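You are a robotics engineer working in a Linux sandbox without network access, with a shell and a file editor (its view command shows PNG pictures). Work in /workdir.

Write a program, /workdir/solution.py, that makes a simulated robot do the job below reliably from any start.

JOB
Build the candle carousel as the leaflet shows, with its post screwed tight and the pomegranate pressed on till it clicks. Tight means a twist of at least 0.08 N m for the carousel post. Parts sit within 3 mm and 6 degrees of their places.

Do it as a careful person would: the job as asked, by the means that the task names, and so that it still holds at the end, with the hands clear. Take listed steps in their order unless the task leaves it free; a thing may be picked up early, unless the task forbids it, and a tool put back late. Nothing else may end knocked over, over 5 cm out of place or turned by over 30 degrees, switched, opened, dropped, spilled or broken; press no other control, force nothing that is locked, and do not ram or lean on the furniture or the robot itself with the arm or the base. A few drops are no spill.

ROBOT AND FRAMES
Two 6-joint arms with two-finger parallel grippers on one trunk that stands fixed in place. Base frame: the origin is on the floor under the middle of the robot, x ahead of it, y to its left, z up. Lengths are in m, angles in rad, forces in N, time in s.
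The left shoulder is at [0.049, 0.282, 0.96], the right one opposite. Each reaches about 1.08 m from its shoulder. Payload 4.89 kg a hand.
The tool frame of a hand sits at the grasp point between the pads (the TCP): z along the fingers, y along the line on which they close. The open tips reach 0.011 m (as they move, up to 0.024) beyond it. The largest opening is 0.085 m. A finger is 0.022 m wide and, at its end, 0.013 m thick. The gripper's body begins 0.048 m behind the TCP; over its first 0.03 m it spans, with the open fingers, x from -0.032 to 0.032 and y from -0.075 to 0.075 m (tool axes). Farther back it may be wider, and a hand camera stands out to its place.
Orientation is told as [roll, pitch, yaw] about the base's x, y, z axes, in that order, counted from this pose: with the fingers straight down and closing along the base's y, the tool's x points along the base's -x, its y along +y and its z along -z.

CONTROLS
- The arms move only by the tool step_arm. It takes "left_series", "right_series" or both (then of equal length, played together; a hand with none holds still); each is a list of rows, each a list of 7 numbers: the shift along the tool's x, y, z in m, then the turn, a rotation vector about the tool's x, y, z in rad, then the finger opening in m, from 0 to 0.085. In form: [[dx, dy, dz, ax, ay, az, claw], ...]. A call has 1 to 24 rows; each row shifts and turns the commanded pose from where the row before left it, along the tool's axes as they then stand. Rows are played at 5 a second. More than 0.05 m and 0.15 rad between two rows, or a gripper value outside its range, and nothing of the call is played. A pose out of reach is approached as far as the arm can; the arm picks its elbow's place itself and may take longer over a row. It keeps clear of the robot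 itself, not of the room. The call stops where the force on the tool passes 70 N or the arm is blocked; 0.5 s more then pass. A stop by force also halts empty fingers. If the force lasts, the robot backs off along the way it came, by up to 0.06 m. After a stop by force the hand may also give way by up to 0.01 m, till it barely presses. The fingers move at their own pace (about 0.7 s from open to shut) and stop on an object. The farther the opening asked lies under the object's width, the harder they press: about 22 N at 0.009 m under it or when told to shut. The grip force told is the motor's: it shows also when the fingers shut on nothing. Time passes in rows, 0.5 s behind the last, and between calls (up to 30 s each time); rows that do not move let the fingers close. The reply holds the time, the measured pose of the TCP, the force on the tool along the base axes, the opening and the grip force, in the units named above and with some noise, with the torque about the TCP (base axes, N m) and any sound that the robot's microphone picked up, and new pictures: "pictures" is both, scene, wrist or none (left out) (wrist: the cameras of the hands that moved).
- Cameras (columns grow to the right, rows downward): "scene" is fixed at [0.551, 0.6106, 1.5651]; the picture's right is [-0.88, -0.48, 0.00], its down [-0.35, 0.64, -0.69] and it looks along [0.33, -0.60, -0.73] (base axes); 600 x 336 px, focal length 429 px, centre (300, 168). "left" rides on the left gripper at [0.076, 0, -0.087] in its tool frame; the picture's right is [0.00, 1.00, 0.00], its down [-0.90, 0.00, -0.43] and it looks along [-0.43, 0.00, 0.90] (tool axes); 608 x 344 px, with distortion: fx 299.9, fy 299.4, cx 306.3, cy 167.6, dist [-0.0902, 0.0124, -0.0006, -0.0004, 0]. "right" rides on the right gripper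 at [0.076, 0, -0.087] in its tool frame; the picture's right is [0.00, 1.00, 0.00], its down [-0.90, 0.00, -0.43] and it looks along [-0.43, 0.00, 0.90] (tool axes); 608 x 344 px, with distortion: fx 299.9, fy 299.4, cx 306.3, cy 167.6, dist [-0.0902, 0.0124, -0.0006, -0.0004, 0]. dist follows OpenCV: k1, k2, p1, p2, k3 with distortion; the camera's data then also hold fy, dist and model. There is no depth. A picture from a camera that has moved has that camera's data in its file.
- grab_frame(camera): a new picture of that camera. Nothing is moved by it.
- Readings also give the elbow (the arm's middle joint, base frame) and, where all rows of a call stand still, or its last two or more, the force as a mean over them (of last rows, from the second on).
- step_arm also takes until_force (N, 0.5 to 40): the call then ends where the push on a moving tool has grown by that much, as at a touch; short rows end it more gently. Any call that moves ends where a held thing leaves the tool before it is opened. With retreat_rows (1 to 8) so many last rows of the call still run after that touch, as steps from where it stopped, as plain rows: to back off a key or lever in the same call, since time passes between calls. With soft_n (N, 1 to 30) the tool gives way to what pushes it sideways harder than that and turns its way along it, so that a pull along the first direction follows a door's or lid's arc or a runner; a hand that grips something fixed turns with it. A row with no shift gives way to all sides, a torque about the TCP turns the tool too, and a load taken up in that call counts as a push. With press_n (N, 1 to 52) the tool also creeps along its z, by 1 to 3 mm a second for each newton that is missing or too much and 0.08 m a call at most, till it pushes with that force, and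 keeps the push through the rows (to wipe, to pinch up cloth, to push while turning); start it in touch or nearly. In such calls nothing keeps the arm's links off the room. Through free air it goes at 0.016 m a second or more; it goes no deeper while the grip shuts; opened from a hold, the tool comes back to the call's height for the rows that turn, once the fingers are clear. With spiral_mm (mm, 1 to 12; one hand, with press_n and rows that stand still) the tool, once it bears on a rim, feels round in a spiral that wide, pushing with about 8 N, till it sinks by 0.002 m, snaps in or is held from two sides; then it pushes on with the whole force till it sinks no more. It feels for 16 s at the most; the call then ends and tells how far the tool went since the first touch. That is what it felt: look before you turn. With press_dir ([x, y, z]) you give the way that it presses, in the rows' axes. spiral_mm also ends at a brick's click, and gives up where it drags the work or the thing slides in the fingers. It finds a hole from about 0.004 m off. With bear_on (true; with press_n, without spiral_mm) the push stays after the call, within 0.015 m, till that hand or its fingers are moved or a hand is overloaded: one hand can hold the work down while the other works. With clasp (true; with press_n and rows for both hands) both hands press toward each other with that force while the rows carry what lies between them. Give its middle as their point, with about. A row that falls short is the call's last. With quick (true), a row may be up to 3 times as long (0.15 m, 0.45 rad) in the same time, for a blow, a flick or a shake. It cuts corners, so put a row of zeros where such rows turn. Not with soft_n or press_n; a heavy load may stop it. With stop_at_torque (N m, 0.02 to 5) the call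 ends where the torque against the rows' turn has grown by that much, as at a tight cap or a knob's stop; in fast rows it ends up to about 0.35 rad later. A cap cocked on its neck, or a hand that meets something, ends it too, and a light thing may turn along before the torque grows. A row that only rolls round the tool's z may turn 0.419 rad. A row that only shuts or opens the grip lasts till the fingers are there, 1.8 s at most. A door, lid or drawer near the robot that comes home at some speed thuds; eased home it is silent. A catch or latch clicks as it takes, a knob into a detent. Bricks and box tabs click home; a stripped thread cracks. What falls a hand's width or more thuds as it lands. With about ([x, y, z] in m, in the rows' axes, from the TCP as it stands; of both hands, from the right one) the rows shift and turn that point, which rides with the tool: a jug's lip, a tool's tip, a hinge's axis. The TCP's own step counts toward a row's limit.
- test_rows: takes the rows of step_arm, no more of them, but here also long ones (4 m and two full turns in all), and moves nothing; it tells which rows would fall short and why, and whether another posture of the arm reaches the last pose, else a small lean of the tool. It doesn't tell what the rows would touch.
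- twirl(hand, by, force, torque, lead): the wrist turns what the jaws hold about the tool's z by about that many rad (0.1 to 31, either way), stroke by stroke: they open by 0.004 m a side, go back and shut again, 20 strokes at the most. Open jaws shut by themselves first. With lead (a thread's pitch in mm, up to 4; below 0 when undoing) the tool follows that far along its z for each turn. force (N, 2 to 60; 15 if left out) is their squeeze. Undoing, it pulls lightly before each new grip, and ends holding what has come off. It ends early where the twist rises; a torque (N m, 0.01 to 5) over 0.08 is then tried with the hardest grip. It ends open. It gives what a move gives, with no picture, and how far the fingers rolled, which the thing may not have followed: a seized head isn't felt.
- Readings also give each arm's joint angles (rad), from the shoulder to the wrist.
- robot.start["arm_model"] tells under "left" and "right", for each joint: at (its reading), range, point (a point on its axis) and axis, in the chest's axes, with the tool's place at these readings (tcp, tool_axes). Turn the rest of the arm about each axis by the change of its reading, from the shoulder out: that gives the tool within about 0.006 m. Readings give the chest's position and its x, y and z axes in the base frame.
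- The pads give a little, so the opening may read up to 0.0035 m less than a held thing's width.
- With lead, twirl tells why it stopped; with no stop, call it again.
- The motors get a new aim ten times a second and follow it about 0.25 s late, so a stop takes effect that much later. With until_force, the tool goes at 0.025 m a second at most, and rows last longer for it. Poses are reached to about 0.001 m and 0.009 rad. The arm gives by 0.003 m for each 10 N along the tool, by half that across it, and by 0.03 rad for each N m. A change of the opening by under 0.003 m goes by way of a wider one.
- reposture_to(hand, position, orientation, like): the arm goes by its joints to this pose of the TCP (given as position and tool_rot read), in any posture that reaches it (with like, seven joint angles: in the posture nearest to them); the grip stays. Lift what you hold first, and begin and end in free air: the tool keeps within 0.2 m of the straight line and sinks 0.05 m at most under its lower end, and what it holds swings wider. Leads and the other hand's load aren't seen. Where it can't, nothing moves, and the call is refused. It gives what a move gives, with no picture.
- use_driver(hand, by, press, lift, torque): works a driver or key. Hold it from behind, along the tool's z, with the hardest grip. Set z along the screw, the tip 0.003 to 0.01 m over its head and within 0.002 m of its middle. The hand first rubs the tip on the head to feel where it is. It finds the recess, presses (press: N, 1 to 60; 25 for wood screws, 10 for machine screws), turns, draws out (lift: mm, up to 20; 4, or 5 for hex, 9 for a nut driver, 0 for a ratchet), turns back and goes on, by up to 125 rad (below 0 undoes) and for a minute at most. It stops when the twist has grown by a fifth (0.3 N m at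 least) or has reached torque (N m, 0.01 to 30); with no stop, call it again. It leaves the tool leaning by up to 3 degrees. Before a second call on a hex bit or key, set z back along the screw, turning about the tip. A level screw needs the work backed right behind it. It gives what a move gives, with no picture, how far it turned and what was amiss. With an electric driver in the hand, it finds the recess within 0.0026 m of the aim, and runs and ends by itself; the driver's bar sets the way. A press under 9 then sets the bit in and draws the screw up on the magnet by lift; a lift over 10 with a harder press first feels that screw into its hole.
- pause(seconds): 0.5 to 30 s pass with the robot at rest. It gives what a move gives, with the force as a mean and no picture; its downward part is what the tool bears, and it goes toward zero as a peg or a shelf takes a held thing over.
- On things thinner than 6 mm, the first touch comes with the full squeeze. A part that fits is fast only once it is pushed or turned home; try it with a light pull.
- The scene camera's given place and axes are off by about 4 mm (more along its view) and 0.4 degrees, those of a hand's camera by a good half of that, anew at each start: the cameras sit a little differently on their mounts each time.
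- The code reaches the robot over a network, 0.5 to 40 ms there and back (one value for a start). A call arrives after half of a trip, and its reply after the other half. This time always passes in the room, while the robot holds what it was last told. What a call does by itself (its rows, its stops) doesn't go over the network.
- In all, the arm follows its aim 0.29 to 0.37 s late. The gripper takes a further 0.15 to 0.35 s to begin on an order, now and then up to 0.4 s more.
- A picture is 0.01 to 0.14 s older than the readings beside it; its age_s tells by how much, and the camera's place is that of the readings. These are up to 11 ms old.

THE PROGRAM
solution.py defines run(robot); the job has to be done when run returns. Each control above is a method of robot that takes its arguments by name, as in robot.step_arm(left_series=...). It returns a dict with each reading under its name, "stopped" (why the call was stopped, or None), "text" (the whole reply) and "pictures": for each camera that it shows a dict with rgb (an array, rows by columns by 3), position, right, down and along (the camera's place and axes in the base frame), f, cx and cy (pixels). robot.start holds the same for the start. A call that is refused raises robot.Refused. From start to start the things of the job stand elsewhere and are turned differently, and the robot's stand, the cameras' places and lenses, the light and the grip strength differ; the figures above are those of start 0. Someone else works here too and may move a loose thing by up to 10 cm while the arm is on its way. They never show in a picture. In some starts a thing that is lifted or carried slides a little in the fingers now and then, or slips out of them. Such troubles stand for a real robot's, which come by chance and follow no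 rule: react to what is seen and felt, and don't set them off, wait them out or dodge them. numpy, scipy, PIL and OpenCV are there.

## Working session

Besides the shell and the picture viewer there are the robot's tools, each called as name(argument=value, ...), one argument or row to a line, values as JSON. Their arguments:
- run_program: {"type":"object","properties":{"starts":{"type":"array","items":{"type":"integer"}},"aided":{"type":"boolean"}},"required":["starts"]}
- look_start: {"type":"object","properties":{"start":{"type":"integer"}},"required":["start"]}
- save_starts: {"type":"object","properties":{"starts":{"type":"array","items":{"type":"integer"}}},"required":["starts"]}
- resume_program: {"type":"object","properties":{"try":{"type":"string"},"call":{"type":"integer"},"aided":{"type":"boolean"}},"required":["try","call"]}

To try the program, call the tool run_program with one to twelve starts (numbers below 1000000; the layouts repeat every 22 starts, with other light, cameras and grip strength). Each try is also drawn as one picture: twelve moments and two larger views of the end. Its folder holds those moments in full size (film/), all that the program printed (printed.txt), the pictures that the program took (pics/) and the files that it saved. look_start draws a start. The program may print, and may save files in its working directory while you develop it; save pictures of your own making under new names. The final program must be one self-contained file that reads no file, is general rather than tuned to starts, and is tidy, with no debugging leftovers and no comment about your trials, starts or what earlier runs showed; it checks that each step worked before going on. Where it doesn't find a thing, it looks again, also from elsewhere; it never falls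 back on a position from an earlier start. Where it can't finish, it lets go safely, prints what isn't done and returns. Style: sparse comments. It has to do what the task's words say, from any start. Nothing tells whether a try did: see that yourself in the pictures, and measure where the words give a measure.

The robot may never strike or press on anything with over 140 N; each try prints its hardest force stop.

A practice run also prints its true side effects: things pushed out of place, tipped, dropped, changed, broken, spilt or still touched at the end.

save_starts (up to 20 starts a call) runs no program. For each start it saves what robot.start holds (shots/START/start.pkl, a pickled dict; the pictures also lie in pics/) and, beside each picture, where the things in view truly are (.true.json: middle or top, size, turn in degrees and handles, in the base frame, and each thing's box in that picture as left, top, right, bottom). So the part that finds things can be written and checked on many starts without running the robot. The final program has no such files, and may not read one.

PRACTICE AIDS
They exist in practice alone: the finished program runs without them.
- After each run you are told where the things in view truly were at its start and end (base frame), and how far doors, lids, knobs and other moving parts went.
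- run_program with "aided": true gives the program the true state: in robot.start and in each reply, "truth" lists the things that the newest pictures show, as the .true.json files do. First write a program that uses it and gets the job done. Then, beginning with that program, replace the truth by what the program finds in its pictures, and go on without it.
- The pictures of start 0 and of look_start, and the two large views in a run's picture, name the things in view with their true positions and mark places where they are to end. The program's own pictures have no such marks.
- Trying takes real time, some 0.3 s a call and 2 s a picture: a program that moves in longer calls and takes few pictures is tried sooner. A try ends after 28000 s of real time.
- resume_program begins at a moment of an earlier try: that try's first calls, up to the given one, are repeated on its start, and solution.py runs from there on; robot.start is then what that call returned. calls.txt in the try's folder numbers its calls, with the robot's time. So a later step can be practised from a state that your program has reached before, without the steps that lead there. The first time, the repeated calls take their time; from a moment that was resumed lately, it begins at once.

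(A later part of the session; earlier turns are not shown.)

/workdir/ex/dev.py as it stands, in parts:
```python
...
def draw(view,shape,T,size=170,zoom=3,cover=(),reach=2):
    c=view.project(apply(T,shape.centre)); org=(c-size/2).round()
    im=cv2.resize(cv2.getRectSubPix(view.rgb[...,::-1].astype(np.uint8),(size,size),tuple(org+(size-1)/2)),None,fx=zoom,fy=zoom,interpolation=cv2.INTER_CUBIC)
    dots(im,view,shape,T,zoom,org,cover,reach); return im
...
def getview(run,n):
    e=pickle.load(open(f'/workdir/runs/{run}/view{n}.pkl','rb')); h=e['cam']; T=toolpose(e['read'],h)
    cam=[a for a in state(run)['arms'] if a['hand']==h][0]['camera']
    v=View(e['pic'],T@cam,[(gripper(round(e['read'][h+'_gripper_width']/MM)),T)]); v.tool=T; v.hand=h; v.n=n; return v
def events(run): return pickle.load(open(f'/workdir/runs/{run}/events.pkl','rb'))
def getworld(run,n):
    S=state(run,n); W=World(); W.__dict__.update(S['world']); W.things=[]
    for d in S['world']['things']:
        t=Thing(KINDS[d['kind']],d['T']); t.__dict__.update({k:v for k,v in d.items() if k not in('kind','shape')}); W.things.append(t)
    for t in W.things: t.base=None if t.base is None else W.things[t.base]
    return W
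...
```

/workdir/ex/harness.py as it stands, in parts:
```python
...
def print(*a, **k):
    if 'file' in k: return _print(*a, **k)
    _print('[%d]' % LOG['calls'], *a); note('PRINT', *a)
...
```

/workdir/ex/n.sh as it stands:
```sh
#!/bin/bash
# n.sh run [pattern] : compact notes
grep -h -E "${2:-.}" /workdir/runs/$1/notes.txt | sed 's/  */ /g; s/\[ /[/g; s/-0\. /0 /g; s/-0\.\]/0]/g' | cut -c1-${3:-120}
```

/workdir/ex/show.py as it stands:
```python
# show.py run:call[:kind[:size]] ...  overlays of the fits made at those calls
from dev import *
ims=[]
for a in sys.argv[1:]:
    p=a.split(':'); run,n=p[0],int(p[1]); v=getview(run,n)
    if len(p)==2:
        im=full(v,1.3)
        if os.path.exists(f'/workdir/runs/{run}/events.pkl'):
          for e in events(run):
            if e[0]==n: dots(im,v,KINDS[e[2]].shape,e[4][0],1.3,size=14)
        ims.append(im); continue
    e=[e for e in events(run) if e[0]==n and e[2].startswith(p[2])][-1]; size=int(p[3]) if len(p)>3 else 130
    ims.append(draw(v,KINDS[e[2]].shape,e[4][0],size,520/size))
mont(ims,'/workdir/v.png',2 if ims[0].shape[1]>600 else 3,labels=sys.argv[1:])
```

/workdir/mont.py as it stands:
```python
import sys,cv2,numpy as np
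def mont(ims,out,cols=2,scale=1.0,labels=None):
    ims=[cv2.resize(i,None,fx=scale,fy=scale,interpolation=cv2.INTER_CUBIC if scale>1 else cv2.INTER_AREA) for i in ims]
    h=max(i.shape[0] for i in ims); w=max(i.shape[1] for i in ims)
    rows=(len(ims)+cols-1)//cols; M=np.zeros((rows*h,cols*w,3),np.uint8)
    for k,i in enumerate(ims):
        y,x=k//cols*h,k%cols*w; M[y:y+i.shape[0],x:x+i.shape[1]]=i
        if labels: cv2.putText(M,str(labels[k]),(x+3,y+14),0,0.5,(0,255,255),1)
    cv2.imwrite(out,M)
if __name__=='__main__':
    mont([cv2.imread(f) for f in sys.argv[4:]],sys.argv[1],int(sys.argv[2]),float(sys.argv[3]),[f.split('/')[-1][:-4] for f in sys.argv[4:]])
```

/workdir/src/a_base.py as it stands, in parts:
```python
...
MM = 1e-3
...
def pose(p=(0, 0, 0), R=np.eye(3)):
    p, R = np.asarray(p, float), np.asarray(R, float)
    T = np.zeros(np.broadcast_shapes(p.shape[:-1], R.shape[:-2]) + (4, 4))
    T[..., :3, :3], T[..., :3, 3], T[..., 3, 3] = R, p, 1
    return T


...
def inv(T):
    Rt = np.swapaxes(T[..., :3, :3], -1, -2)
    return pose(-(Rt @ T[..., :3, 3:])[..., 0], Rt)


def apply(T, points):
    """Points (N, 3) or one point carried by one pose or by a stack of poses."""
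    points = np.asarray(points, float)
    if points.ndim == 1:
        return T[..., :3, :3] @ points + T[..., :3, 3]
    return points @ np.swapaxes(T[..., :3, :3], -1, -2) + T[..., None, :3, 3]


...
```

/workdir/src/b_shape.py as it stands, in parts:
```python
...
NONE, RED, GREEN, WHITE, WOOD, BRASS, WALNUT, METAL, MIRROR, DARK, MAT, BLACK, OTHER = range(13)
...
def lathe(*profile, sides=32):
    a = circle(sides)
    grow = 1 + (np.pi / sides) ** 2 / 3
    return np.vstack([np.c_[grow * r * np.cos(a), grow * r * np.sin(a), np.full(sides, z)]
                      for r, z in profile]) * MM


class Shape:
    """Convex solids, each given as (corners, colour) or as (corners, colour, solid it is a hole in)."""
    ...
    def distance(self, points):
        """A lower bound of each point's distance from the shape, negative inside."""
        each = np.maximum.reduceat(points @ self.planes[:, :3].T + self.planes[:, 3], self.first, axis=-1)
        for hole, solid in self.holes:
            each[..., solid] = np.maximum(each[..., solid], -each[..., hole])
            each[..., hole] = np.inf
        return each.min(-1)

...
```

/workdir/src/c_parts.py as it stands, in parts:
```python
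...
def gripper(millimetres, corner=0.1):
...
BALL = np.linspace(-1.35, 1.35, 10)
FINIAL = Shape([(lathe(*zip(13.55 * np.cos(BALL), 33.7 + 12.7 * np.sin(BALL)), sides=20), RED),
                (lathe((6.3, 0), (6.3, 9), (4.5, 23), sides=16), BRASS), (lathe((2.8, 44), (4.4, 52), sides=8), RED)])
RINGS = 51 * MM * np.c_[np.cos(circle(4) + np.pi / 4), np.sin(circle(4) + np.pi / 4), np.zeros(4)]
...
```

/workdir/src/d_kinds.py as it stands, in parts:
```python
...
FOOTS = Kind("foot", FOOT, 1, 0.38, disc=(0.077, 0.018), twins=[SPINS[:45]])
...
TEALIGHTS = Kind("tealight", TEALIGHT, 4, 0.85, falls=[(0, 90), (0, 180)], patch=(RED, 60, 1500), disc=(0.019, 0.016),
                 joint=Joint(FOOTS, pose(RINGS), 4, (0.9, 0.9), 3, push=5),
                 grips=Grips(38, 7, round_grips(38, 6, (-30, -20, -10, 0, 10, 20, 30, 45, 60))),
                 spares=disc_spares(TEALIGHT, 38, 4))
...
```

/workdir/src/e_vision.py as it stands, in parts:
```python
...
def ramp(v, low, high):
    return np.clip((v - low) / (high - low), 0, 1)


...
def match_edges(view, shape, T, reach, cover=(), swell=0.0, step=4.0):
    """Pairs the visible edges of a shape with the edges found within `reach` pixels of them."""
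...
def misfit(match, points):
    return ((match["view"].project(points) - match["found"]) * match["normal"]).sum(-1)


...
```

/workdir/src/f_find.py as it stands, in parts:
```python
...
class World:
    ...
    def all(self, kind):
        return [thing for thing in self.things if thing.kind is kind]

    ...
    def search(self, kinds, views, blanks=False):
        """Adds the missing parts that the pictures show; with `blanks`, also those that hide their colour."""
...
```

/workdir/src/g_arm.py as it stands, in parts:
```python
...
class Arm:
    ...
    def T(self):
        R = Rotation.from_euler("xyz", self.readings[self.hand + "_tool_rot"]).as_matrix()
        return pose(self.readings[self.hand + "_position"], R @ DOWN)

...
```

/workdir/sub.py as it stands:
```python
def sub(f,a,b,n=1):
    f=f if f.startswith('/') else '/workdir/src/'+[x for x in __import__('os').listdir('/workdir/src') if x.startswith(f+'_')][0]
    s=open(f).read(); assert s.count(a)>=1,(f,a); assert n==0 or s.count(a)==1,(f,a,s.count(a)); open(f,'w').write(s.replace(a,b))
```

```bash
cd /workdir; ex/n.sh 019_start9 '^\[(8[5-9]|9.|100)\]' 130; sed -n '94,125p' runs/019_start9/moves.txt | cut -c1-130; echo; sed -n '276,300p' runs/019_start7/moves.txt | cut -c1-130; cd ex; python show.py 019_start9:98:teal 019_start9:100:teal 019_start9:237:teal 019_start7:280:pome 019_start7:283:pome 019_start7:368:pome
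```

```text
[86] load 0.88 0.82 0.79 mm [0. 0.1 0 ] deg [0 0. 0]
[86] track foot True 0.71 n 169 mm [0.4 -0.7 0. ] deg [0. 0. 0.]
[87] load 0.80 0.83 0.82 mm [-0.3 0.1 3.2] deg [0 0. 0]
[90] insert tealight True calls 3 end mm [0. -0.6 0 ] deg [0.1 0.1 0 ]
[92] sits tealight True 0.76 n 74 mm [-0.1 -0.4 0.6] deg [4.9 0.2 -0.1]
[92] take tealight [0.986 0.298 0.738] tilt 0 left set 0 grip 2 pitch -10 skew 0.0 lean 10
[93] refit tealight True offset 0.6 tilt 0
[99] load 0.96 0.96 0.96 mm [-0.7 0. 0. ] deg [0 0 0.]
[99] track foot True 0.68 n 130 mm [0.2 0.1 0. ] deg [0. 0. 0.]
[100] load 0.95 0.97 0.96 mm [0 0 0.] deg [0 0. 0.]
94 step_arm left 6 {'until_force': 4} t 352.4 [0.9787, 0.3, 0.7892] F [0.1, -0.5, -0.4] w 0.0519 
95 step_arm left 9 {'until_force': 3} t 354.9 [0.9835, 0.2984, 0.7585] F [-0.3, 0.3, -0.4] w 0.0519 
96 step_arm left 2 {} t 356.3 [0.9835, 0.2984, 0.7585] F [0.2, 0.8, -0.1] w 0.0372 
97 step_arm left 2 {'until_force': 12} t 357.3 [0.9835, 0.2986, 0.7653] F [0.3, 0.3, -0.3] w 0.0372 
98 step_arm left 3 {} t 358.6 [0.9833, 0.2984, 0.7955] F [-0.4, -0.4, -0.3] w 0.0372 
99 step_arm left 14 {'pictures': 'wrist'} t 362.9 [0.6939, 0.1153, 0.818] F [0.7, -0.4, 0.3] w 0.0372 
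100 step_arm left 4 {'pictures': 'wrist'} t 365.8 [0.6918, 0.0648, 0.8202] F [-0.8, -0.4, -0.4] w 0.0372 
101 step_arm left 9 {'until_force': 3} t 368.6 [0.6916, 0.0646, 0.7912] F [-0.6, 0.4, -0.2] w 0.0372 
102 step_arm left 4 {'until_force': 3} t 370.0 [0.6905, 0.0649, 0.7913] F [-0.6, -0.1, -0.2] w 0.0372 
103 step_arm left 4 {'until_force': 3} t 371.5 [0.6909, 0.066, 0.7911] F [-0.3, 0.1, -0.3] w 0.0372 
104 step_arm left 4 {'until_force': 3} t 372.9 [0.6907, 0.0661, 0.7909] F [-0.4, -0.7, 0.6] w 0.0372 
105 step_arm left 6 {'until_force': 2} t 374.6 [0.6898, 0.0658, 0.7881] F [0.5, 0.9, -0.6] w 0.0372 stopped in row 6 (left hand): 
106 step_arm left 5 {'until_force': 5} t 375.8 [0.6904, 0.0655, 0.7875] F [0.7, -0.9, 0.2] w 0.0372 stopped in row 4 (left hand): 
107 step_arm left 2 {} t 376.9 [0.6901, 0.0656, 0.7933] F [0.0, 0.1, 0.3] w 0.0372 
108 step_arm left 4 {'until_force': 3} t 378.3 [0.6889, 0.0658, 0.791] F [-0.2, 0.7, -0.3] w 0.0372 
109 step_arm left 4 {'until_force': 3} t 379.7 [0.6896, 0.0652, 0.792] F [0.2, -0.1, -0.1] w 0.0372 
110 step_arm left 4 {'until_force': 3} t 381.1 [0.6903, 0.0663, 0.7919] F [0.1, 0.1, -0.1] w 0.0372 
111 step_arm left 4 {'until_force': 3} t 382.6 [0.6891, 0.0662, 0.7916] F [-0.5, 0.2, 0.2] w 0.0372 
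112 step_arm left 6 {'until_force': 2} t 384.1 [0.6891, 0.0659, 0.7891] F [1.1, -0.2, 0.2] w 0.0372 stopped in row 5 (left hand): 
113 step_arm left 2 {} t 385.1 [0.6891, 0.0658, 0.7934] F [-0.2, -0.4, -0.3] w 0.0372 
114 step_arm left 4 {'until_force': 3} t 386.5 [0.6905, 0.0647, 0.7915] F [-0.5, 0.1, 0.1] w 0.0372 
115 step_arm left 4 {'until_force': 3} t 387.9 [0.6913, 0.0663, 0.7914] F [0.9, 1.3, 0.5] w 0.0372 
116 step_arm left 4 {'until_force': 3} t 389.4 [0.6912, 0.0662, 0.7909] F [-0.1, 0.2, -0.6] w 0.0372 
117 step_arm left 4 {'until_force': 3} t 390.8 [0.692, 0.0659, 0.791] F [-0.7, -0.6, -0.5] w 0.0372 
118 step_arm left 6 {'until_force': 2} t 392.8 [0.6908, 0.0655, 0.7873] F [0.0, 0.1, 0.6] w 0.0372 stopped in row 6 (left hand): t
119 step_arm left 4 {'until_force': 5} t 394.1 [0.6908, 0.0655, 0.7873] F [0.6, -0.2, 0.9] w 0.0372 stopped in row 4 (left hand): 
120 step_arm left 2 {} t 395.1 [0.6908, 0.0653, 0.7933] F [-0.2, 0.0, -0.1] w 0.0372 
121 step_arm left 4 {'until_force': 3} t 396.5 [0.6891, 0.0666, 0.7912] F [-0.8, 0.7, 0.5] w 0.0372 
122 step_arm left 4 {'until_force': 3} t 397.9 [0.6908, 0.0668, 0.7914] F [0.0, -0.1, 0.2] w 0.0372 
123 step_arm left 6 {'until_force': 2} t 399.9 [0.69, 0.067, 0.7872] F [1.3, -0.5, 0.0] w 0.0372 stopped in row 6 (left hand): the
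124 step_arm left 4 {'until_force': 5} t 401.2 [0.69, 0.067, 0.7872] F [0.9, -0.3, 1.0] w 0.0372 stopped in row 4 (left hand): the
125 step_arm left 2 {} t 402.2 [0.6898, 0.067, 0.7928] F [0.2, -0.1, -0.4] w 0.0372 

276 step_arm right 4 {'until_force': 3} t 771.5 [0.8513, -0.3065, 0.7904] F [0.3, -0.9, -0.3] w 0.0411 
277 step_arm right 2 {} t 773.2 [0.8513, -0.3065, 0.7906] F [0.2, -0.6, 0.8] w 0.0274 
278 step_arm right 4 {'until_force': 12} t 774.6 [0.8513, -0.3078, 0.8032] F [0.1, 0.4, 0.1] w 0.0274 
279 step_arm right 3 {} t 775.9 [0.8509, -0.3053, 0.8326] F [-0.3, -0.1, 0.3] w 0.0274 
280 step_arm right 13 {'pictures': 'wrist'} t 779.8 [0.7541, -0.0144, 0.9999] F [0.4, 1.1, 0.0] w 0.0274 
281 step_arm right 5 {'pictures': 'wrist'} t 782.0 [0.7067, 0.074, 0.9966] F [-0.1, 0.4, 0.4] w 0.0274 
282 step_arm right 13 {'pictures': 'wrist'} t 786.5 [0.6812, -0.0058, 0.994] F [0.3, -0.3, -0.7] w 0.0274 
283 step_arm right 4 {'pictures': 'wrist'} t 788.9 [0.7323, 0.0279, 0.9915] F [0.1, -0.8, -0.1] w 0.0274 
284 step_arm right 8 {'until_force': 3} t 791.6 [0.7311, 0.0261, 0.9648] F [0.8, 1.3, 1.3] w 0.0274 
285 step_arm right 4 {'until_force': 3} t 793.0 [0.7317, 0.0254, 0.9646] F [-0.3, 0.0, 2.4] w 0.0274 
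286 step_arm right 4 {'until_force': 3} t 794.5 [0.7326, 0.0265, 0.9649] F [0.6, -0.4, 1.2] w 0.0274 stopped in row 4 (right hand)
287 step_arm right 13 {'until_force': 10} t 796.2 [0.733, 0.0269, 0.9647] F [-0.9, -0.3, 1.1] w 0.0274 stopped in row 6 (right han
288 step_arm right 2 {} t 797.2 [0.7325, 0.0263, 0.9687] F [0.2, -0.2, 0.4] w 0.0274 
289 step_arm right 4 {'until_force': 3} t 798.6 [0.7317, 0.0275, 0.9662] F [0.0, -0.8, -1.4] w 0.0274 
290 step_arm right 6 {'until_force': 2} t 800.1 [0.7316, 0.0274, 0.9646] F [-0.3, 0.9, 0.5] w 0.0274 stopped in row 5 (right hand)
291 step_arm right 11 {'until_force': 10} t 801.9 [0.7322, 0.0286, 0.9646] F [0.2, -0.3, 1.7] w 0.0274 stopped in row 6 (right han
292 step_arm right 2 {} t 803.0 [0.7317, 0.0291, 0.9668] F [0.7, -0.2, -0.2] w 0.0274 
293 step_arm right 4 {'until_force': 3} t 804.4 [0.7303, 0.0293, 0.9647] F [0.4, 0.7, 0.0] w 0.0274 
294 step_arm right 6 {'until_force': 2} t 806.2 [0.7302, 0.0298, 0.9603] F [-0.4, 0.3, 0.0] w 0.0274 
295 step_arm right 8 {'until_force': 10} t 808.6 [0.7303, 0.0294, 0.9539] F [-0.2, 1.1, 1.6] w 0.0274 stopped in row 8 (right hand
296 step_arm right 4 {} t 810.1 [0.7301, 0.0301, 0.968] F [0.6, 0.4, -0.5] w 0.0274 
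297 step_arm right 4 {'until_force': 3} t 811.5 [0.7322, 0.0263, 0.9662] F [-0.5, 0.4, 0.0] w 0.0274 
298 step_arm right 4 {'until_force': 3} t 812.9 [0.7322, 0.0261, 0.9661] F [0.9, 0.2, 1.1] w 0.0274 
299 step_arm right 4 {'until_force': 3} t 814.3 [0.7328, 0.0256, 0.9664] F [0.5, -0.2, 0.3] w 0.0274 
300 step_arm right 4 {'until_force': 3} t 815.8 [0.7334, 0.0261, 0.9671] F [0.5, -0.4, 0.4] w 0.0274 Traceback (most recent call last):
  File "/workdir/ex/show.py", line 5, in <module>
    p=a.split(':'); run,n=p[0],int(p[1]); v=getview(run,n)
                                            ~~~~~~~^^^^^^^
  File "/workdir/ex/dev.py", line 37, in getview
    e=pickle.load(open(f'/workdir/runs/{run}/view{n}.pkl','rb')); h=e['cam']; T=toolpose(e['read'],h)
                  ~~~~^^^^^^^^^^^^^^^^^^^^^^^^^^^^^^^^^^^^^^^^^
FileNotFoundError: [Errno 2] No such file or directory: '/workdir/runs/019_start9/view98.pkl'
```

View /workdir/v.png

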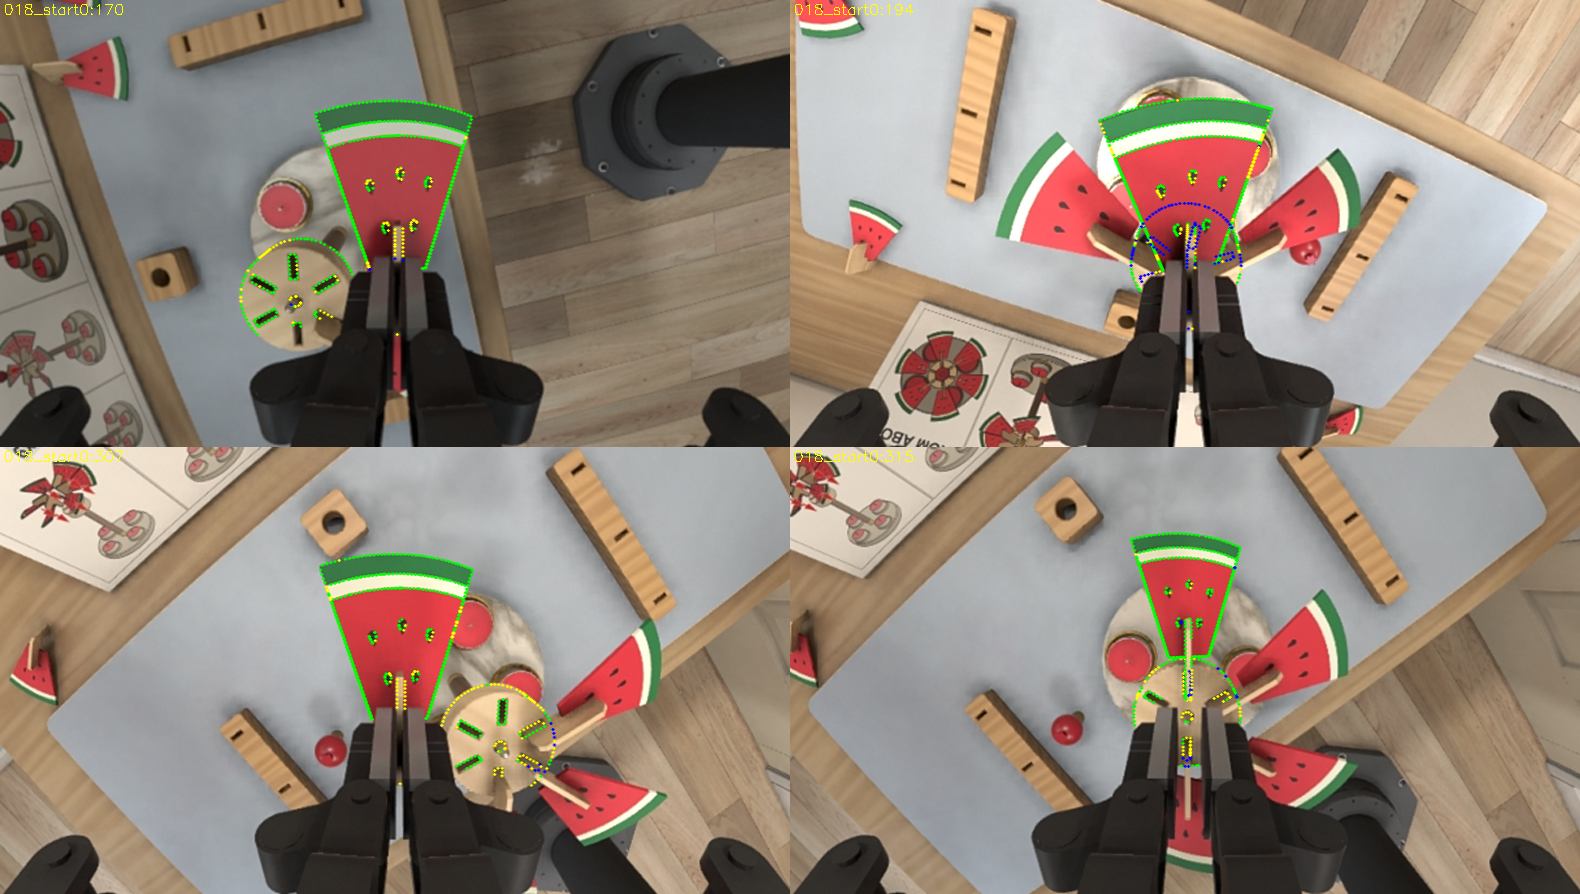

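```bash
cd /workdir/ex; python show.py 019_start9:93 019_start9:99  019_start7:280 019_start7:283; cp ../v.png ../v2.png;  python show.py 019_start9:99:teal:170 019_start9:100:teal:170 019_start9:237:teal:170 019_start7:280:pome 019_start7:283:pome 019_start7:368:pome
```

```text
(no output)
```

View /workdir/v.png

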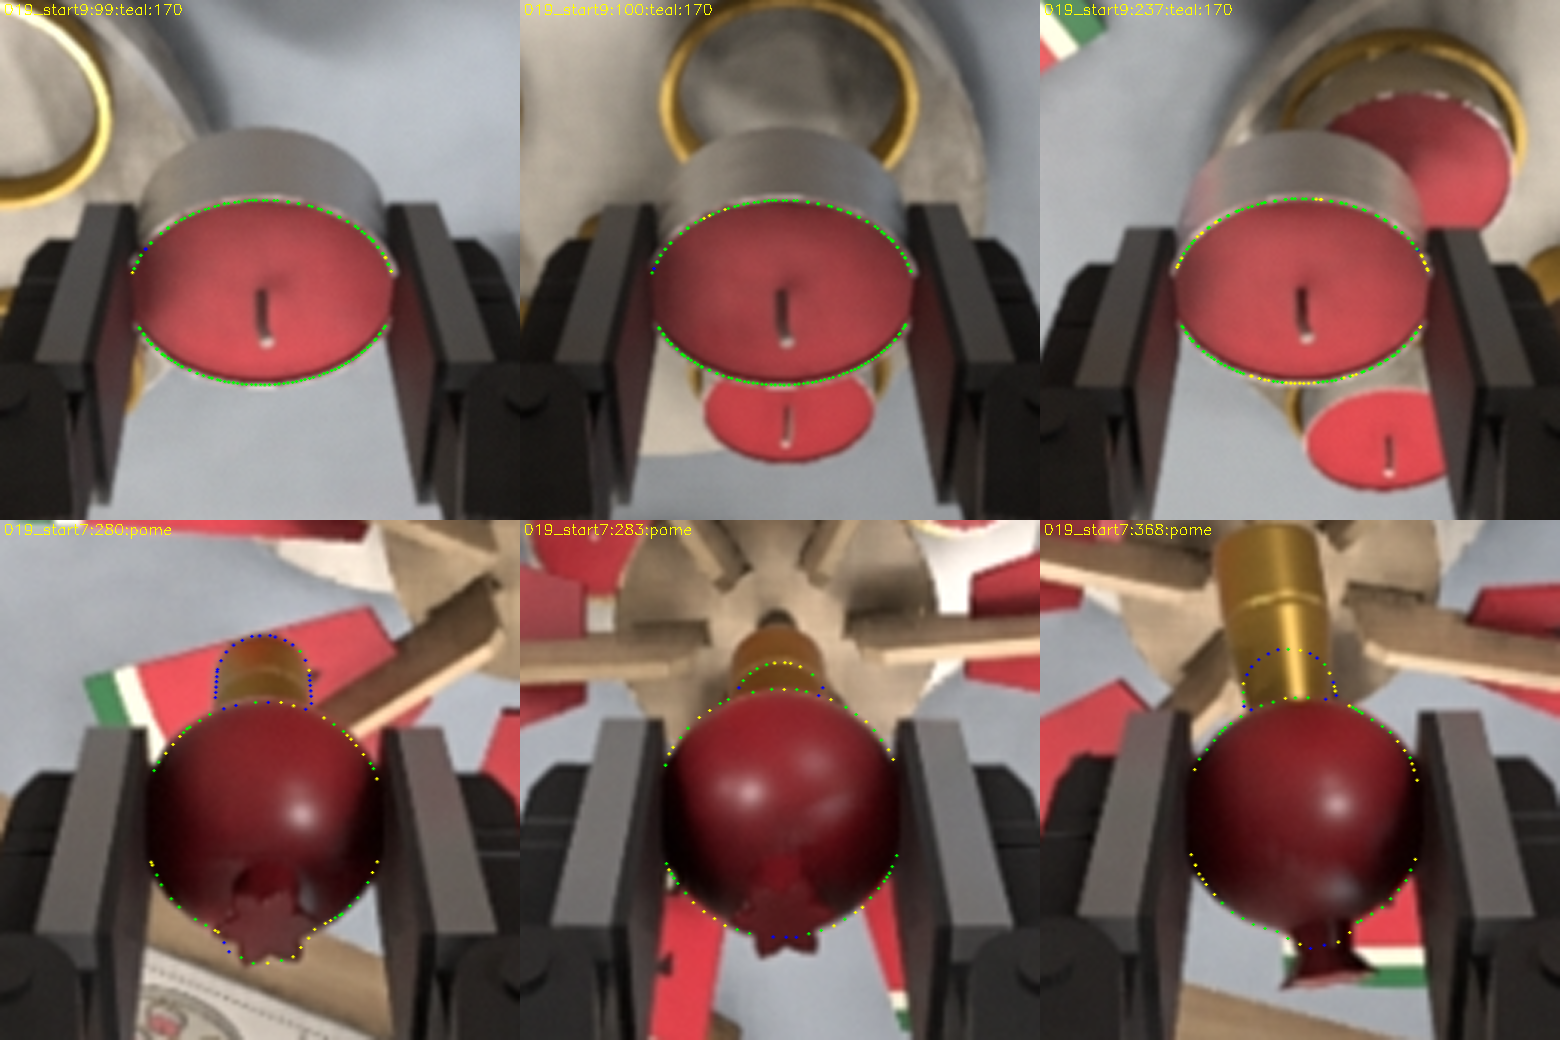

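```bash
cd /workdir; sed -n '101,242p' runs/019_start9/moves.txt | grep "force': [25]}" | awk '{printf "%s %s %s%s%s %s | ", $1,$6,$9,$10,$11,($18=="stopped"?"S":"-")} NR%4==0{print ""}'; cd ex; python - <<'EOF'
from dev import *
ev=events('019_start9')
for n in (100,178,239):
    v=getview('019_start9',n)
    for e in ev:
        if e[0]==n and e[1]=='sight_load': print(n,(inv(v.tool)@e[4][0])[:3,3]*1000,e[4][0][:3,3]-v.tool[:3,3],e[4][0][:3,2],v.tool[:3,1])
W=getworld('019_start9',175); f=W.all(FOOTS)[0]; print(apply(f.T,RINGS)*1000)
print([(t.seat,t.base is not None) for t in W.all(TEALIGHTS)])
EOF
```

```text
105 2} [0.6898,0.0658,0.7881] S | 106 5} [0.6904,0.0655,0.7875] S | 112 2} [0.6891,0.0659,0.7891] S | 118 2} [0.6908,0.0655,0.7873] S | 
119 5} [0.6908,0.0655,0.7873] S | 123 2} [0.69,0.067,0.7872] S | 124 5} [0.69,0.067,0.7872] S | 130 2} [0.6901,0.0654,0.7874] S | 
131 5} [0.6901,0.0654,0.7874] S | 134 2} [0.6892,0.0656,0.7896] S | 140 2} [0.6918,0.0655,0.7889] S | 146 2} [0.6896,0.0655,0.7887] S | 
152 2} [0.6916,0.0649,0.7893] S | 158 2} [0.6912,0.0665,0.7875] S | 159 5} [0.6913,0.0668,0.7874] S | 163 2} [0.6896,0.0654,0.789] S | 
166 2} [0.6904,0.0669,0.788] S | 167 5} [0.6904,0.067,0.7873] S | 173 2} [0.6895,0.0646,0.7902] S | 182 2} [0.6905,0.0663,0.7905] S | 
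185 2} [0.6901,0.0667,0.7904] S | 215 2} [0.6889,0.0674,0.7946] S | 231 2} [0.6874,0.0698,0.7966] S | 241 2} [0.6881,0.066,0.7954] S | 
242 5} [0.6887,0.0659,0.7947] S | 100 [ 1.366 -0.016 29.078] [ 0.004 -0.    -0.029] [0.007 0.001 1.   ] [ 0.011  1.    -0.002]
100 [ 1.562 -0.034 28.752] [ 0.003 -0.    -0.029] [0.004 0.002 1.   ] [ 0.011  1.    -0.002]
100 [ 1.575 -0.034 28.735] [ 0.003 -0.    -0.029] [0.004 0.002 1.   ] [ 0.011  1.    -0.002]
178 [ 0.936  0.013 29.543] [ 0.004 -0.001 -0.029] [-0.001  0.005  1.   ] [ 0.271  0.962 -0.005]
178 [ 1.427  0.004 28.961] [ 0.003 -0.001 -0.029] [0.005 0.004 1.   ] [ 0.271  0.962 -0.005]
178 [ 1.589 -0.012 28.735] [ 0.003 -0.001 -0.029] [0.005 0.004 1.   ] [ 0.271  0.962 -0.005]
239 [ 1.544  0.03  35.41 ] [ 0.005  0.    -0.035] [ 0.012 -0.005  1.   ] [0.018 1.    0.005]
239 [ 0.294  0.067 37.033] [ 0.006  0.    -0.037] [ 0.002 -0.005  1.   ] [0.018 1.    0.005]
239 [-0.003  0.049 37.46 ] [ 0.006  0.    -0.037] [ 0.002 -0.005  1.   ] [0.018 1.    0.005]
[[693.89   65.709 756.806]
 [694.12   -6.416 756.808]
 [766.245  -6.186 756.809]
 [766.015  65.938 756.807]]
[(1, True), (3, True), (2, True), (None, False)]
```

```bash
cd /workdir; ls runs/019_start9 | grep -v "^view\|^state"; sed -n '118,120p' runs/019_start9/calls.txt | cut -c1-300; sed -n '106p;119p;124p;131p;159p;167p;182p;185p;242p' runs/019_start9/moves.txt | cut -c1-420 | sed 's/stopped in row.*asked//'; cd ex; python - <<'EOF'
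from dev import *
W=getworld('019_start9',175)
v=getview('019_start9',100); T=v.tool.copy(); T[:3,3]=(0.6908,0.0655,0.7873)
g=gripper(37)
for t in W.things:
    if t.base or t.kind is FOOTS:
        P=apply(inv(T)@t.T,t.kind.cloud); d=g.distance(P); print(t.kind.name,t.seat,d.min()*1000,P[d.argmin()]*1000)
print(T)
EOF
```

```text
calls.txt
events.pkl
film
film.png
moves.txt
notes.txt
pics
printed.txt
solution.py
118 392.8 s step_arm
119 394.1 s step_arm
120 395.1 s step_arm
106 step_arm left 5 {'until_force': 5} t 375.8 [0.6904, 0.0655, 0.7875] F [0.7, -0.9, 0.2] w 0.0372 ; the commanded pose now lies on the row's line, as far along as the tool got
119 step_arm left 4 {'until_force': 5} t 394.1 [0.6908, 0.0655, 0.7873] F [0.6, -0.2, 0.9] w 0.0372 ; the commanded pose now lies on the row's line, as far along as the tool got
124 step_arm left 4 {'until_force': 5} t 401.2 [0.69, 0.067, 0.7872] F [0.9, -0.3, 1.0] w 0.0372 ; the commanded pose now lies on the row's line, as far along as the tool got
131 step_arm left 4 {'until_force': 5} t 411.1 [0.6901, 0.0654, 0.7874] F [0.6, 0.3, 0.0] w 0.0372 ; the commanded pose now lies on the row's line, as far along as the tool got
159 step_arm left 4 {'until_force': 5} t 449.3 [0.6913, 0.0668, 0.7874] F [0.7, -0.4, 0.0] w 0.0372 ; the commanded pose now lies on the row's line, as far along as the tool got
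167 step_arm left 5 {'until_force': 5} t 460.6 [0.6904, 0.067, 0.7873] F [0.1, 0.0, 0.6] w 0.0372 ; the commanded pose now lies on the row's line, as far along as the tool got
182 step_arm left 6 {'until_force': 2} t 489.2 [0.6905, 0.0663, 0.7905] F [-0.1, -1.0, 1.2] w 0.0372 ; the commanded pose now lies on the row's line, as far along as the tool got
185 step_arm left 6 {'until_force': 2} t 492.7 [0.6901, 0.0667, 0.7904] F [1.0, 0.4, 1.3] w 0.0372 ; the commanded pose now lies on the row's line, as far along as the tool got
242 step_arm left 4 {'until_force': 5} t 574.7 [0.6887, 0.0659, 0.7947] F [0.6, -1.2, -0.1] w 0.0372 ; the commanded pose now lies on the row's line, as far along as the tool got
foot None 1.7762253656090423 [11.515 17.395 24.854]
post 0 7.534468186811208 [-54.332 -27.534 -85.454]
tealight 1 21.810596697700525 [ -2.302 -53.311  18.163]
tealight 3 40.008243159277434 [-54.008   5.843  24.023]
tealight 2 42.85924102341259 [-53.859 -67.426  28.57 ]
[[-0.985  0.011  0.17   0.691]
 [ 0.011  1.    -0.004  0.066]
 [-0.17  -0.002 -0.985  0.787]
 [ 0.     0.     0.     1.   ]]
```

```bash
cd /workdir; cat > ex/stat.py <<'EOF'
import re,glob,sys,collections,numpy as np
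np.set_printoptions(precision=1,suppress=True,linewidth=200)
num=lambda s:[float(x) for x in s.split()]
ins=collections.defaultdict(list); sit=collections.defaultdict(list)
for pat in sys.argv[1:]:
  for f in sorted(glob.glob(f'/workdir/runs/{pat}*/notes.txt')):
    for l in open(f):
        m=re.search(r'insert (\w+) (\w+) calls (\d+) end mm \[(.*?)\]',l)
        if m: ins[m[1]].append((m[2]=='True',int(m[3]),*num(m[4])))
        m=re.search(r'sits (\w+) (\w+) ([\d.]+) n (\d+) mm \[(.*?)\] deg \[(.*?)\]',l)
        if m: sit[m[1]].append((m[2]=='True',float(m[3]),int(m[4]),*num(m[5]),*num(m[6])))
for k,v in ins.items():
    v=np.array(v); ok=v[v[:,0]>0]; print('INSERT',k,len(ok),'/',len(v),'calls',np.percentile(ok[:,1],(50,75,90,100)),'lat',np.percentile(np.hypot(ok[:,2],ok[:,3]),(50,90,100)),'z',np.percentile(ok[:,4],(0,10,50,90,100)))
for k,v in sit.items():
    v=np.array(v); ok=v[v[:,0]>0]; print('SITS',k,len(ok),'/',len(v),'lat',np.percentile(np.hypot(ok[:,3],ok[:,4]),(50,90,97,100)),'z',np.percentile(ok[:,5],(0,10,50,90,100)),'tilt',np.percentile(np.hypot(ok[:,6],ok[:,7]),(50,90,100)))
EOF
python ex/stat.py 018 019; grep -h "sits.*False" runs/019*/notes.txt | cut -c1-110;  grep -h "load" runs/019*/notes.txt | awk -F'mm' '{split($2,a,/[][ ]+/); if (a[2]^2+a[4]^2>2) print}' | sed 's/  */ /g' | cut -c1-100
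```

```text
INSERT post 12 / 12 calls [ 6.   6.   9.6 22. ] lat [0.6 0.8 1.4] z [3.9 3.9 4.2 4.6 5.4]
INSERT tealight 48 / 51 calls [ 6.   6.   6.6 22. ] lat [0.5 0.9 1.2] z [-0.3 -0.2  0.1  0.8  3. ]
INSERT hub 12 / 12 calls [6. 6. 6. 6.] lat [0.5 1.  1.3] z [-1.  -0.3  0.   0.2  0.3]
INSERT vane 57 / 58 calls [ 6.  6.  6. 18.] lat [0.5 1.  1.8] z [-1.3 -0.8 -0.3  0.7  1.5]
INSERT pomegranate 5 / 7 calls [ 6.   6.  10.2 13. ] lat [0.5 1.2 1.5] z [-0.3 -0.2  0.   2.4  3.5]
SITS post 24 / 24 lat [0.5 1.6 1.7 1.7] z [-1.7 -1.2  0.1  0.5  1.1] tilt [0.2 0.5 0.6]
SITS tealight 53 / 54 lat [0.5 1.3 1.9 1.9] z [-1.  -0.7 -0.2  0.9  1.3] tilt [1.5 4.6 6.7]
SITS hub 12 / 12 lat [0.7 0.9 0.9 0.9] z [-1.1 -1.  -0.4  0.1  0.3] tilt [0.7 1.  1.1]
SITS vane 87 / 89 lat [1.4 3.3 3.7 4. ] z [-2.8 -1.9 -0.5  0.4  1.4] tilt [1.6 3.4 6.7]
SITS pomegranate 10 / 10 lat [0.7 0.9 1.  1. ] z [-0.7 -0.4 -0.1  0.5  0.5] tilt [0.8 1.5 2. ]
[110]   sits tealight False 0.77 n 76 mm [0.3 0.5 1. ] deg [ 8.3  2.4 -0.1]
[134] load 0.90 mm [ 3.2 0.6 -0.7] deg [-0.3 7.8 0.1]
[113] load 0.86 0.84 0.73 mm [-1.1 0. 1.4] deg [ 0. -0. -0.]
[260] load 0.71 0.55 0.54 mm [ 2.1 -0.2 -3.7] deg [ 0.2 -0.6 -0.1]
[97] load 0.94 0.95 0.93 mm [-0.3 0.1 2.2] deg [-0. 0. -0.]
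[182] load 0.90 mm [-1.1 0.5 -0.9] deg [-0.1 -3.6 -0.1]
[200] load 0.87 mm [3.3 0.6 0.7] deg [-0.3 7.8 0.1]
[252] load 0.88 mm [ 3.5 0.5 -1.6] deg [-0.2 7.7 0. ]
[155] load 0.94 mm [-2.3 0. -0. ] deg [-0.1 -4.7 0. ]
[205] load 0.88 mm [ 0.5 0.5 -3.4] deg [-0.2 2.8 0.1]
[257] load 0.80 0.55 0.55 mm [-1.2 1.2 -3.1] deg [-2. -1.5 0.6]
[197] load 0.91 mm [ 0.1 0.6 -1.5] deg [-0.2 0.8 0. ]
[280] load 0.78 0.46 0.53 mm [-4. 0.2 -3.9] deg [ -0.5 -10.8 0.4]
[87] load 0.80 0.83 0.82 mm [-0.3 0.1 3.2] deg [-0. 0. -0.]
[237] load 0.98 0.98 0.98 mm [1.2 0. 4.2] deg [ 0. 0. -0.]
[329] load 0.92 mm [-1.4 0.5 -0.7] deg [-0.2 -3. 0. ]
[365] load 0.83 mm [-0.6 0.4 -1.9] deg [-0.2 -3. 0. ]
[486] load 0.76 mm [ 3.2 0. -2. ] deg [-0. 3.9 0. ]
```

```bash
cd /workdir; for s in 0 18 21 9; do ex/n.sh 019_start$s . 110 | awk '/take pome/{p=1} p&&/insert/{print;exit} p'| grep -v track; done; cd ex; cat > f1.py <<'EOF'
from dev import *
ims=[];lab=[]
for run in sys.argv[1:]:
    ev=[e for e in events(run) if e[1]=='sight_load' and e[2]=='pomegranate']
    ns=sorted(set(e[0] for e in ev))
    for n in (ns[0],ns[2]):
        es=[e for e in ev if e[0]==n]; v=getview(run,n)
        T0=v.tool@inv(getview(run,ns[0]).tool)@ev[0][3]
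        ims.append(draw(v,FINIAL,T0,130,3)); lab.append('%s:%d'%(run[4:],n))
mont(ims,'/workdir/v.png',4,labels=lab)
EOF
python f1.py 019_start0 019_start18 019_start21 019_start9
```

```text
[234] take pomegranate [0.801 0.099 0.765] tilt 0 left set 0 grip 2 pitch -30 skew 0.0 lean 30
[235] refit pomegranate True offset 0.6 tilt 0
[242] load 0.80 0.77 0.78 mm [0.2 -0.2 0. ] deg [0. 0 0]
[243] load 0.77 0.72 0.74 mm [0.1 0. 0. ] deg [0. 0 0]
[244] load 0.73 0.73 0.70 mm [0 0.1 0. ] deg [0. 0 0]
[247] heard: snap
[247] insert pomegranate True calls 3 end mm [0 0.2 0 ] deg [-0.2 0.2 0.2]
[252] take pomegranate [0.83 -0.268 0.765] tilt 0 right set 0 grip 4 pitch 0 skew 0.0 lean 0
[254] refit pomegranate True offset 0.2 tilt 0
[260] load 0.71 0.55 0.54 mm [2.1 -0.2 -3.7] deg [0.2 -0.6 -0.1]
[261] load 0.69 0.62 0.62 mm [0 0 0] deg [0 0 0]
[262] load 0.74 0.70 0.72 mm [0.1 0. 0. ] deg [0 0 0]
[275] heard: snap
[275] insert pomegranate True calls 13 end mm [-1.1 1. 3.5] deg [-0.2 0.1 0.1]
[247] take pomegranate [0.794 -0.02 0.765] tilt 0 left set 0 grip 2 pitch -30 skew 0.0 lean 30
[249] refit pomegranate True offset 0.5 tilt 0
[257] load 0.80 0.55 0.55 mm [-1.2 1.2 -3.1] deg [-2. -1.5 0.6]
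[258] load 0.75 0.74 0.74 mm [0 0 0.] deg [0. 0 0]
[264] heard: snap
[264] insert pomegranate True calls 6 end mm [0.2 0.3 0.8] deg [0 0. 0.4]
[495] take pomegranate [0.769 0.162 0.765] tilt 0 left set 0 grip 3 pitch -15 skew 0.0 lean 15
[497] refit pomegranate True offset 0.8 tilt 0
[505] load 0.82 0.74 0.71 mm [0. 0.2 0 ] deg [0 0 0.]
[506] load 0.77 0.69 0.64 mm [0.1 -0.2 0 ] deg [0 0 0.]
[507] load 0.54 0.52 0.53 mm [0 -0.1 0 ] deg [0 0 0.]
[510] heard: snap
[510] insert pomegranate True calls 3 end mm [-0.4 -0.7 -0.3] deg [-0.1 0.2 -0.1]Traceback (most recent call last):
  File "/workdir/ex/f1.py", line 6, in <module>
    for n in (ns[0],ns[2]):
                    ~~^^^
IndexError: list index out of range
```

View /workdir/v.png

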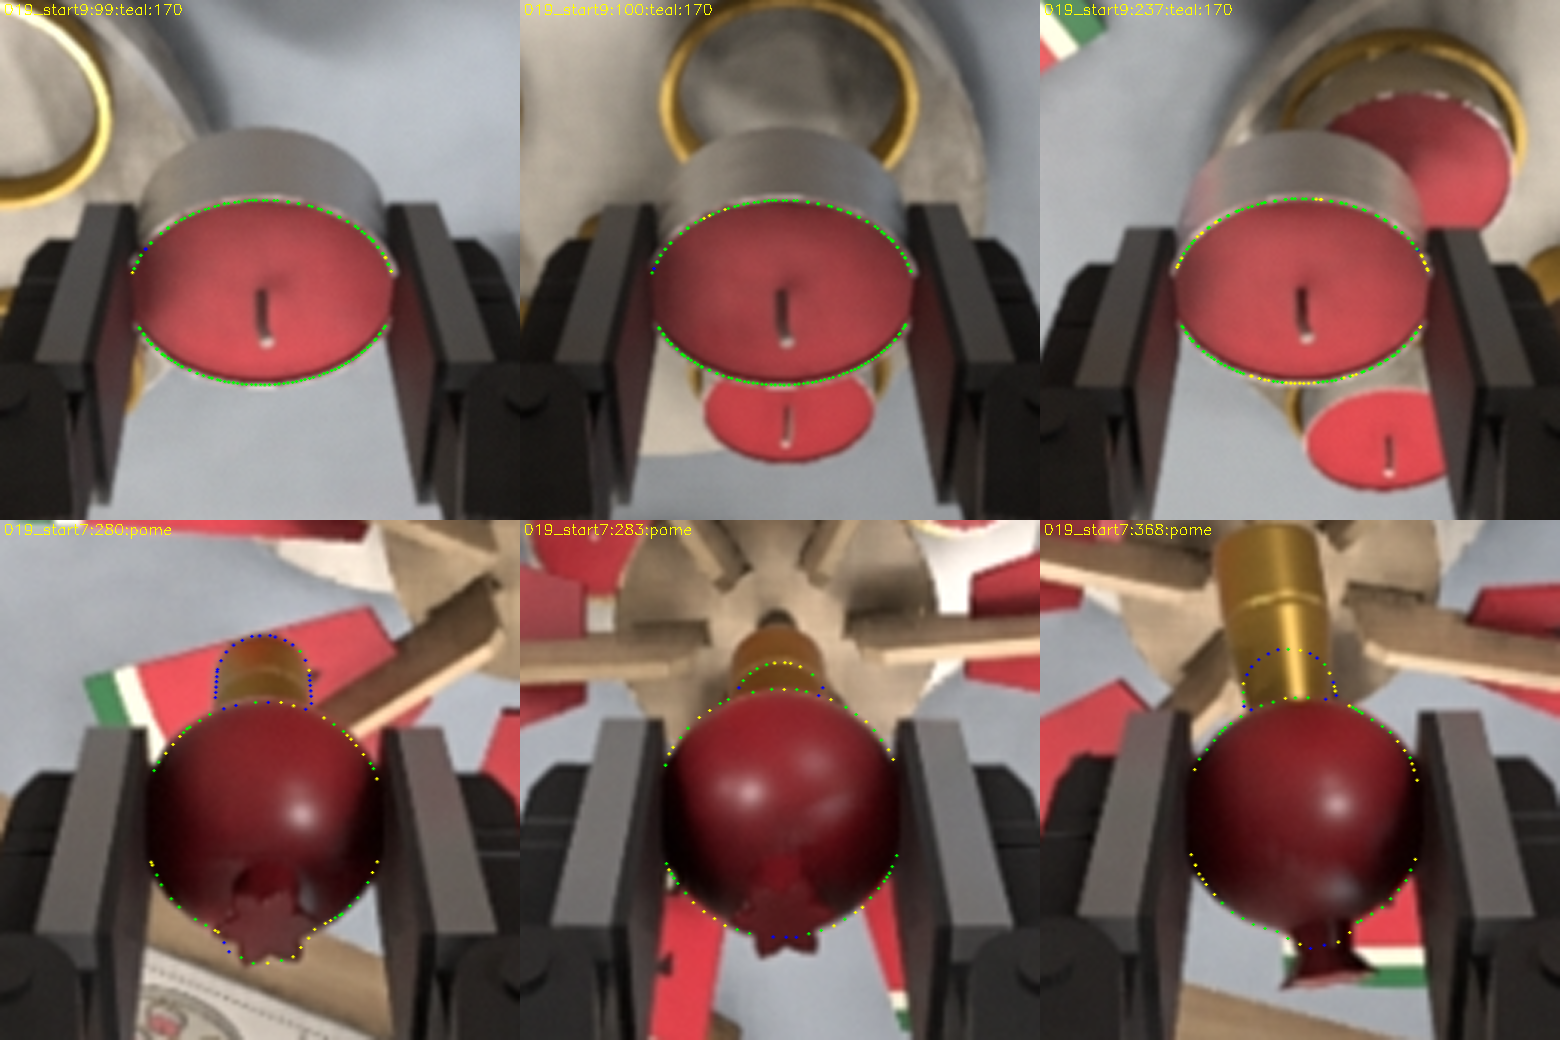

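```bash
cd /workdir/ex; sed -i 's/for n in (ns\[0\],ns\[2\])/for n in (ns[0],ns[-1])/' f1.py; python f1.py 019_start0 019_start18 019_start21 019_start9 && echo ok
```

```text
ok
```

View /workdir/v.png

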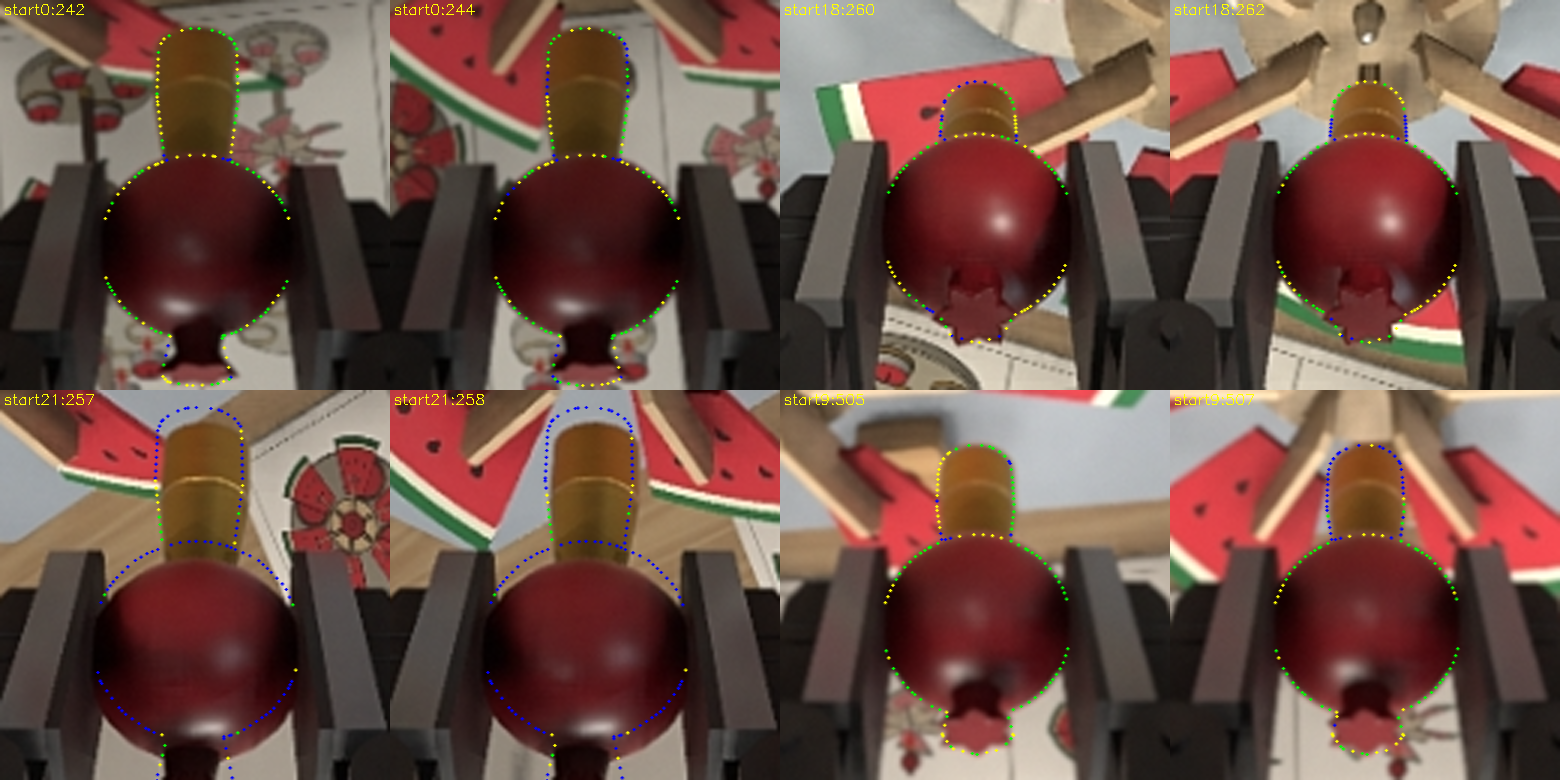

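```bash
cd /workdir; python - <<'EOF'
from sub import sub
sub('e','''    maps[BRASS] = ramp(b - np.maximum(a, 0.05), 0.13, 0.28) * ramp(a, -0.12, -0.02)
''','''    maps[BRASS] = ramp(b - np.clip(a, 0.05, 0.26), 0.13, 0.28) * ramp(a, -0.12, -0.02)
''')
EOF
cd ex; cat > f2.py <<'EOF'
from dev import *
from scipy.optimize import least_squares
def corners(p):
    R,H,zc,pw,r0,r1,r2,c0,c1,top,z0=p
    c=np.cos(BALL)**pw
    return [(lathe(*zip(R*c,zc+H*np.sin(BALL)),sides=20),RED),(lathe((r0,z0),(r1,9),(r2,23),sides=16),BRASS),(lathe((c0,44),(c1,top),sides=8),RED)]
p=np.array([13.55,12.7,33.7,1,6.3,6.3,4.5,2.8,4.4,52,0]); p0=p.copy()
sets=[]
for run,ns in (('019_start0',(242,243,244)),('019_start18',(260,261,262)),('019_start9',(505,506,507)),('019_start7',(280,281,282,283)),('019_start7',(467,468,469))):
    e=[e for e in events(run) if e[1]=='sight_load' and e[0]==ns[0]][0]; V=[getview(run,n) for n in ns]
    sets.append([V,inv(V[0].tool)@e[3]])
q=np.zeros((len(sets),4))
for it,reach in enumerate((3,2,2,1.5)):
    S=Shape(corners(p)); M=[]
    for k,(V,H) in enumerate(sets):
        for v in V:
            m=match_edges(v,S,v.tool@pose(q[k,:3]*MM)@H,reach,(),q[k,3],2.0); M.append((k,v,H,m))
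    def res(x,raw=False):
        pp,qq=x[:len(p)],x[len(p):].reshape(-1,4); C=np.vstack([s[0] for s in corners(pp)]); out=[]
        for k,v,H,m in M:
            a,b=C[m['ends'].T]; r=misfit(m,apply(v.tool@pose(qq[k,:3]*MM)@H,a+m['t']*(b-a)))+qq[k,3]*m['outward']
            out.append(r*np.sqrt(m['weight'])/0.5)
        return np.concatenate(out+[(qq/(0.5,0.3,0.1,0.15)).ravel(),(pp-p0)/np.r_[0.3,1,1,.2,1,1,1,1,1,1,.1]])
    x=least_squares(res,np.r_[p,q.ravel()],loss='soft_l1').x; p,q=x[:len(p)],x[len(p):].reshape(-1,4)
    print(p,np.sqrt(np.mean(res(x)**2)),np.mean(np.concatenate([m[3]['weight'] for m in M])))
print(q)
EOF
python f2.py
```

```text
[14.046 12.627 33.885  0.958  6.482  6.597  4.527  2.305  4.486 52.154 -0.038] 1.0967065371323972 0.67651975
[14.08  12.564 33.861  0.907  6.552  6.682  4.708  2.33   4.522 52.177 -0.082] 0.871827751761346 0.67130584
[14.111 12.622 33.846  0.911  6.616  6.725  4.752  2.462  4.488 52.224 -0.086] 0.837416670821359 0.6603274
[14.079 12.606 33.85   0.9    6.585  6.72   4.742  2.587  4.447 52.199 -0.093] 0.7374864414190352 0.65317565
[[ 0.244 -0.179  0.034 -0.643]
 [-0.162 -0.025  0.005 -0.789]
 [ 0.257  0.112 -0.015 -1.117]
 [ 0.014 -0.098 -0.059 -0.693]
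 [-0.082  0.255  0.03  -0.815]]
```

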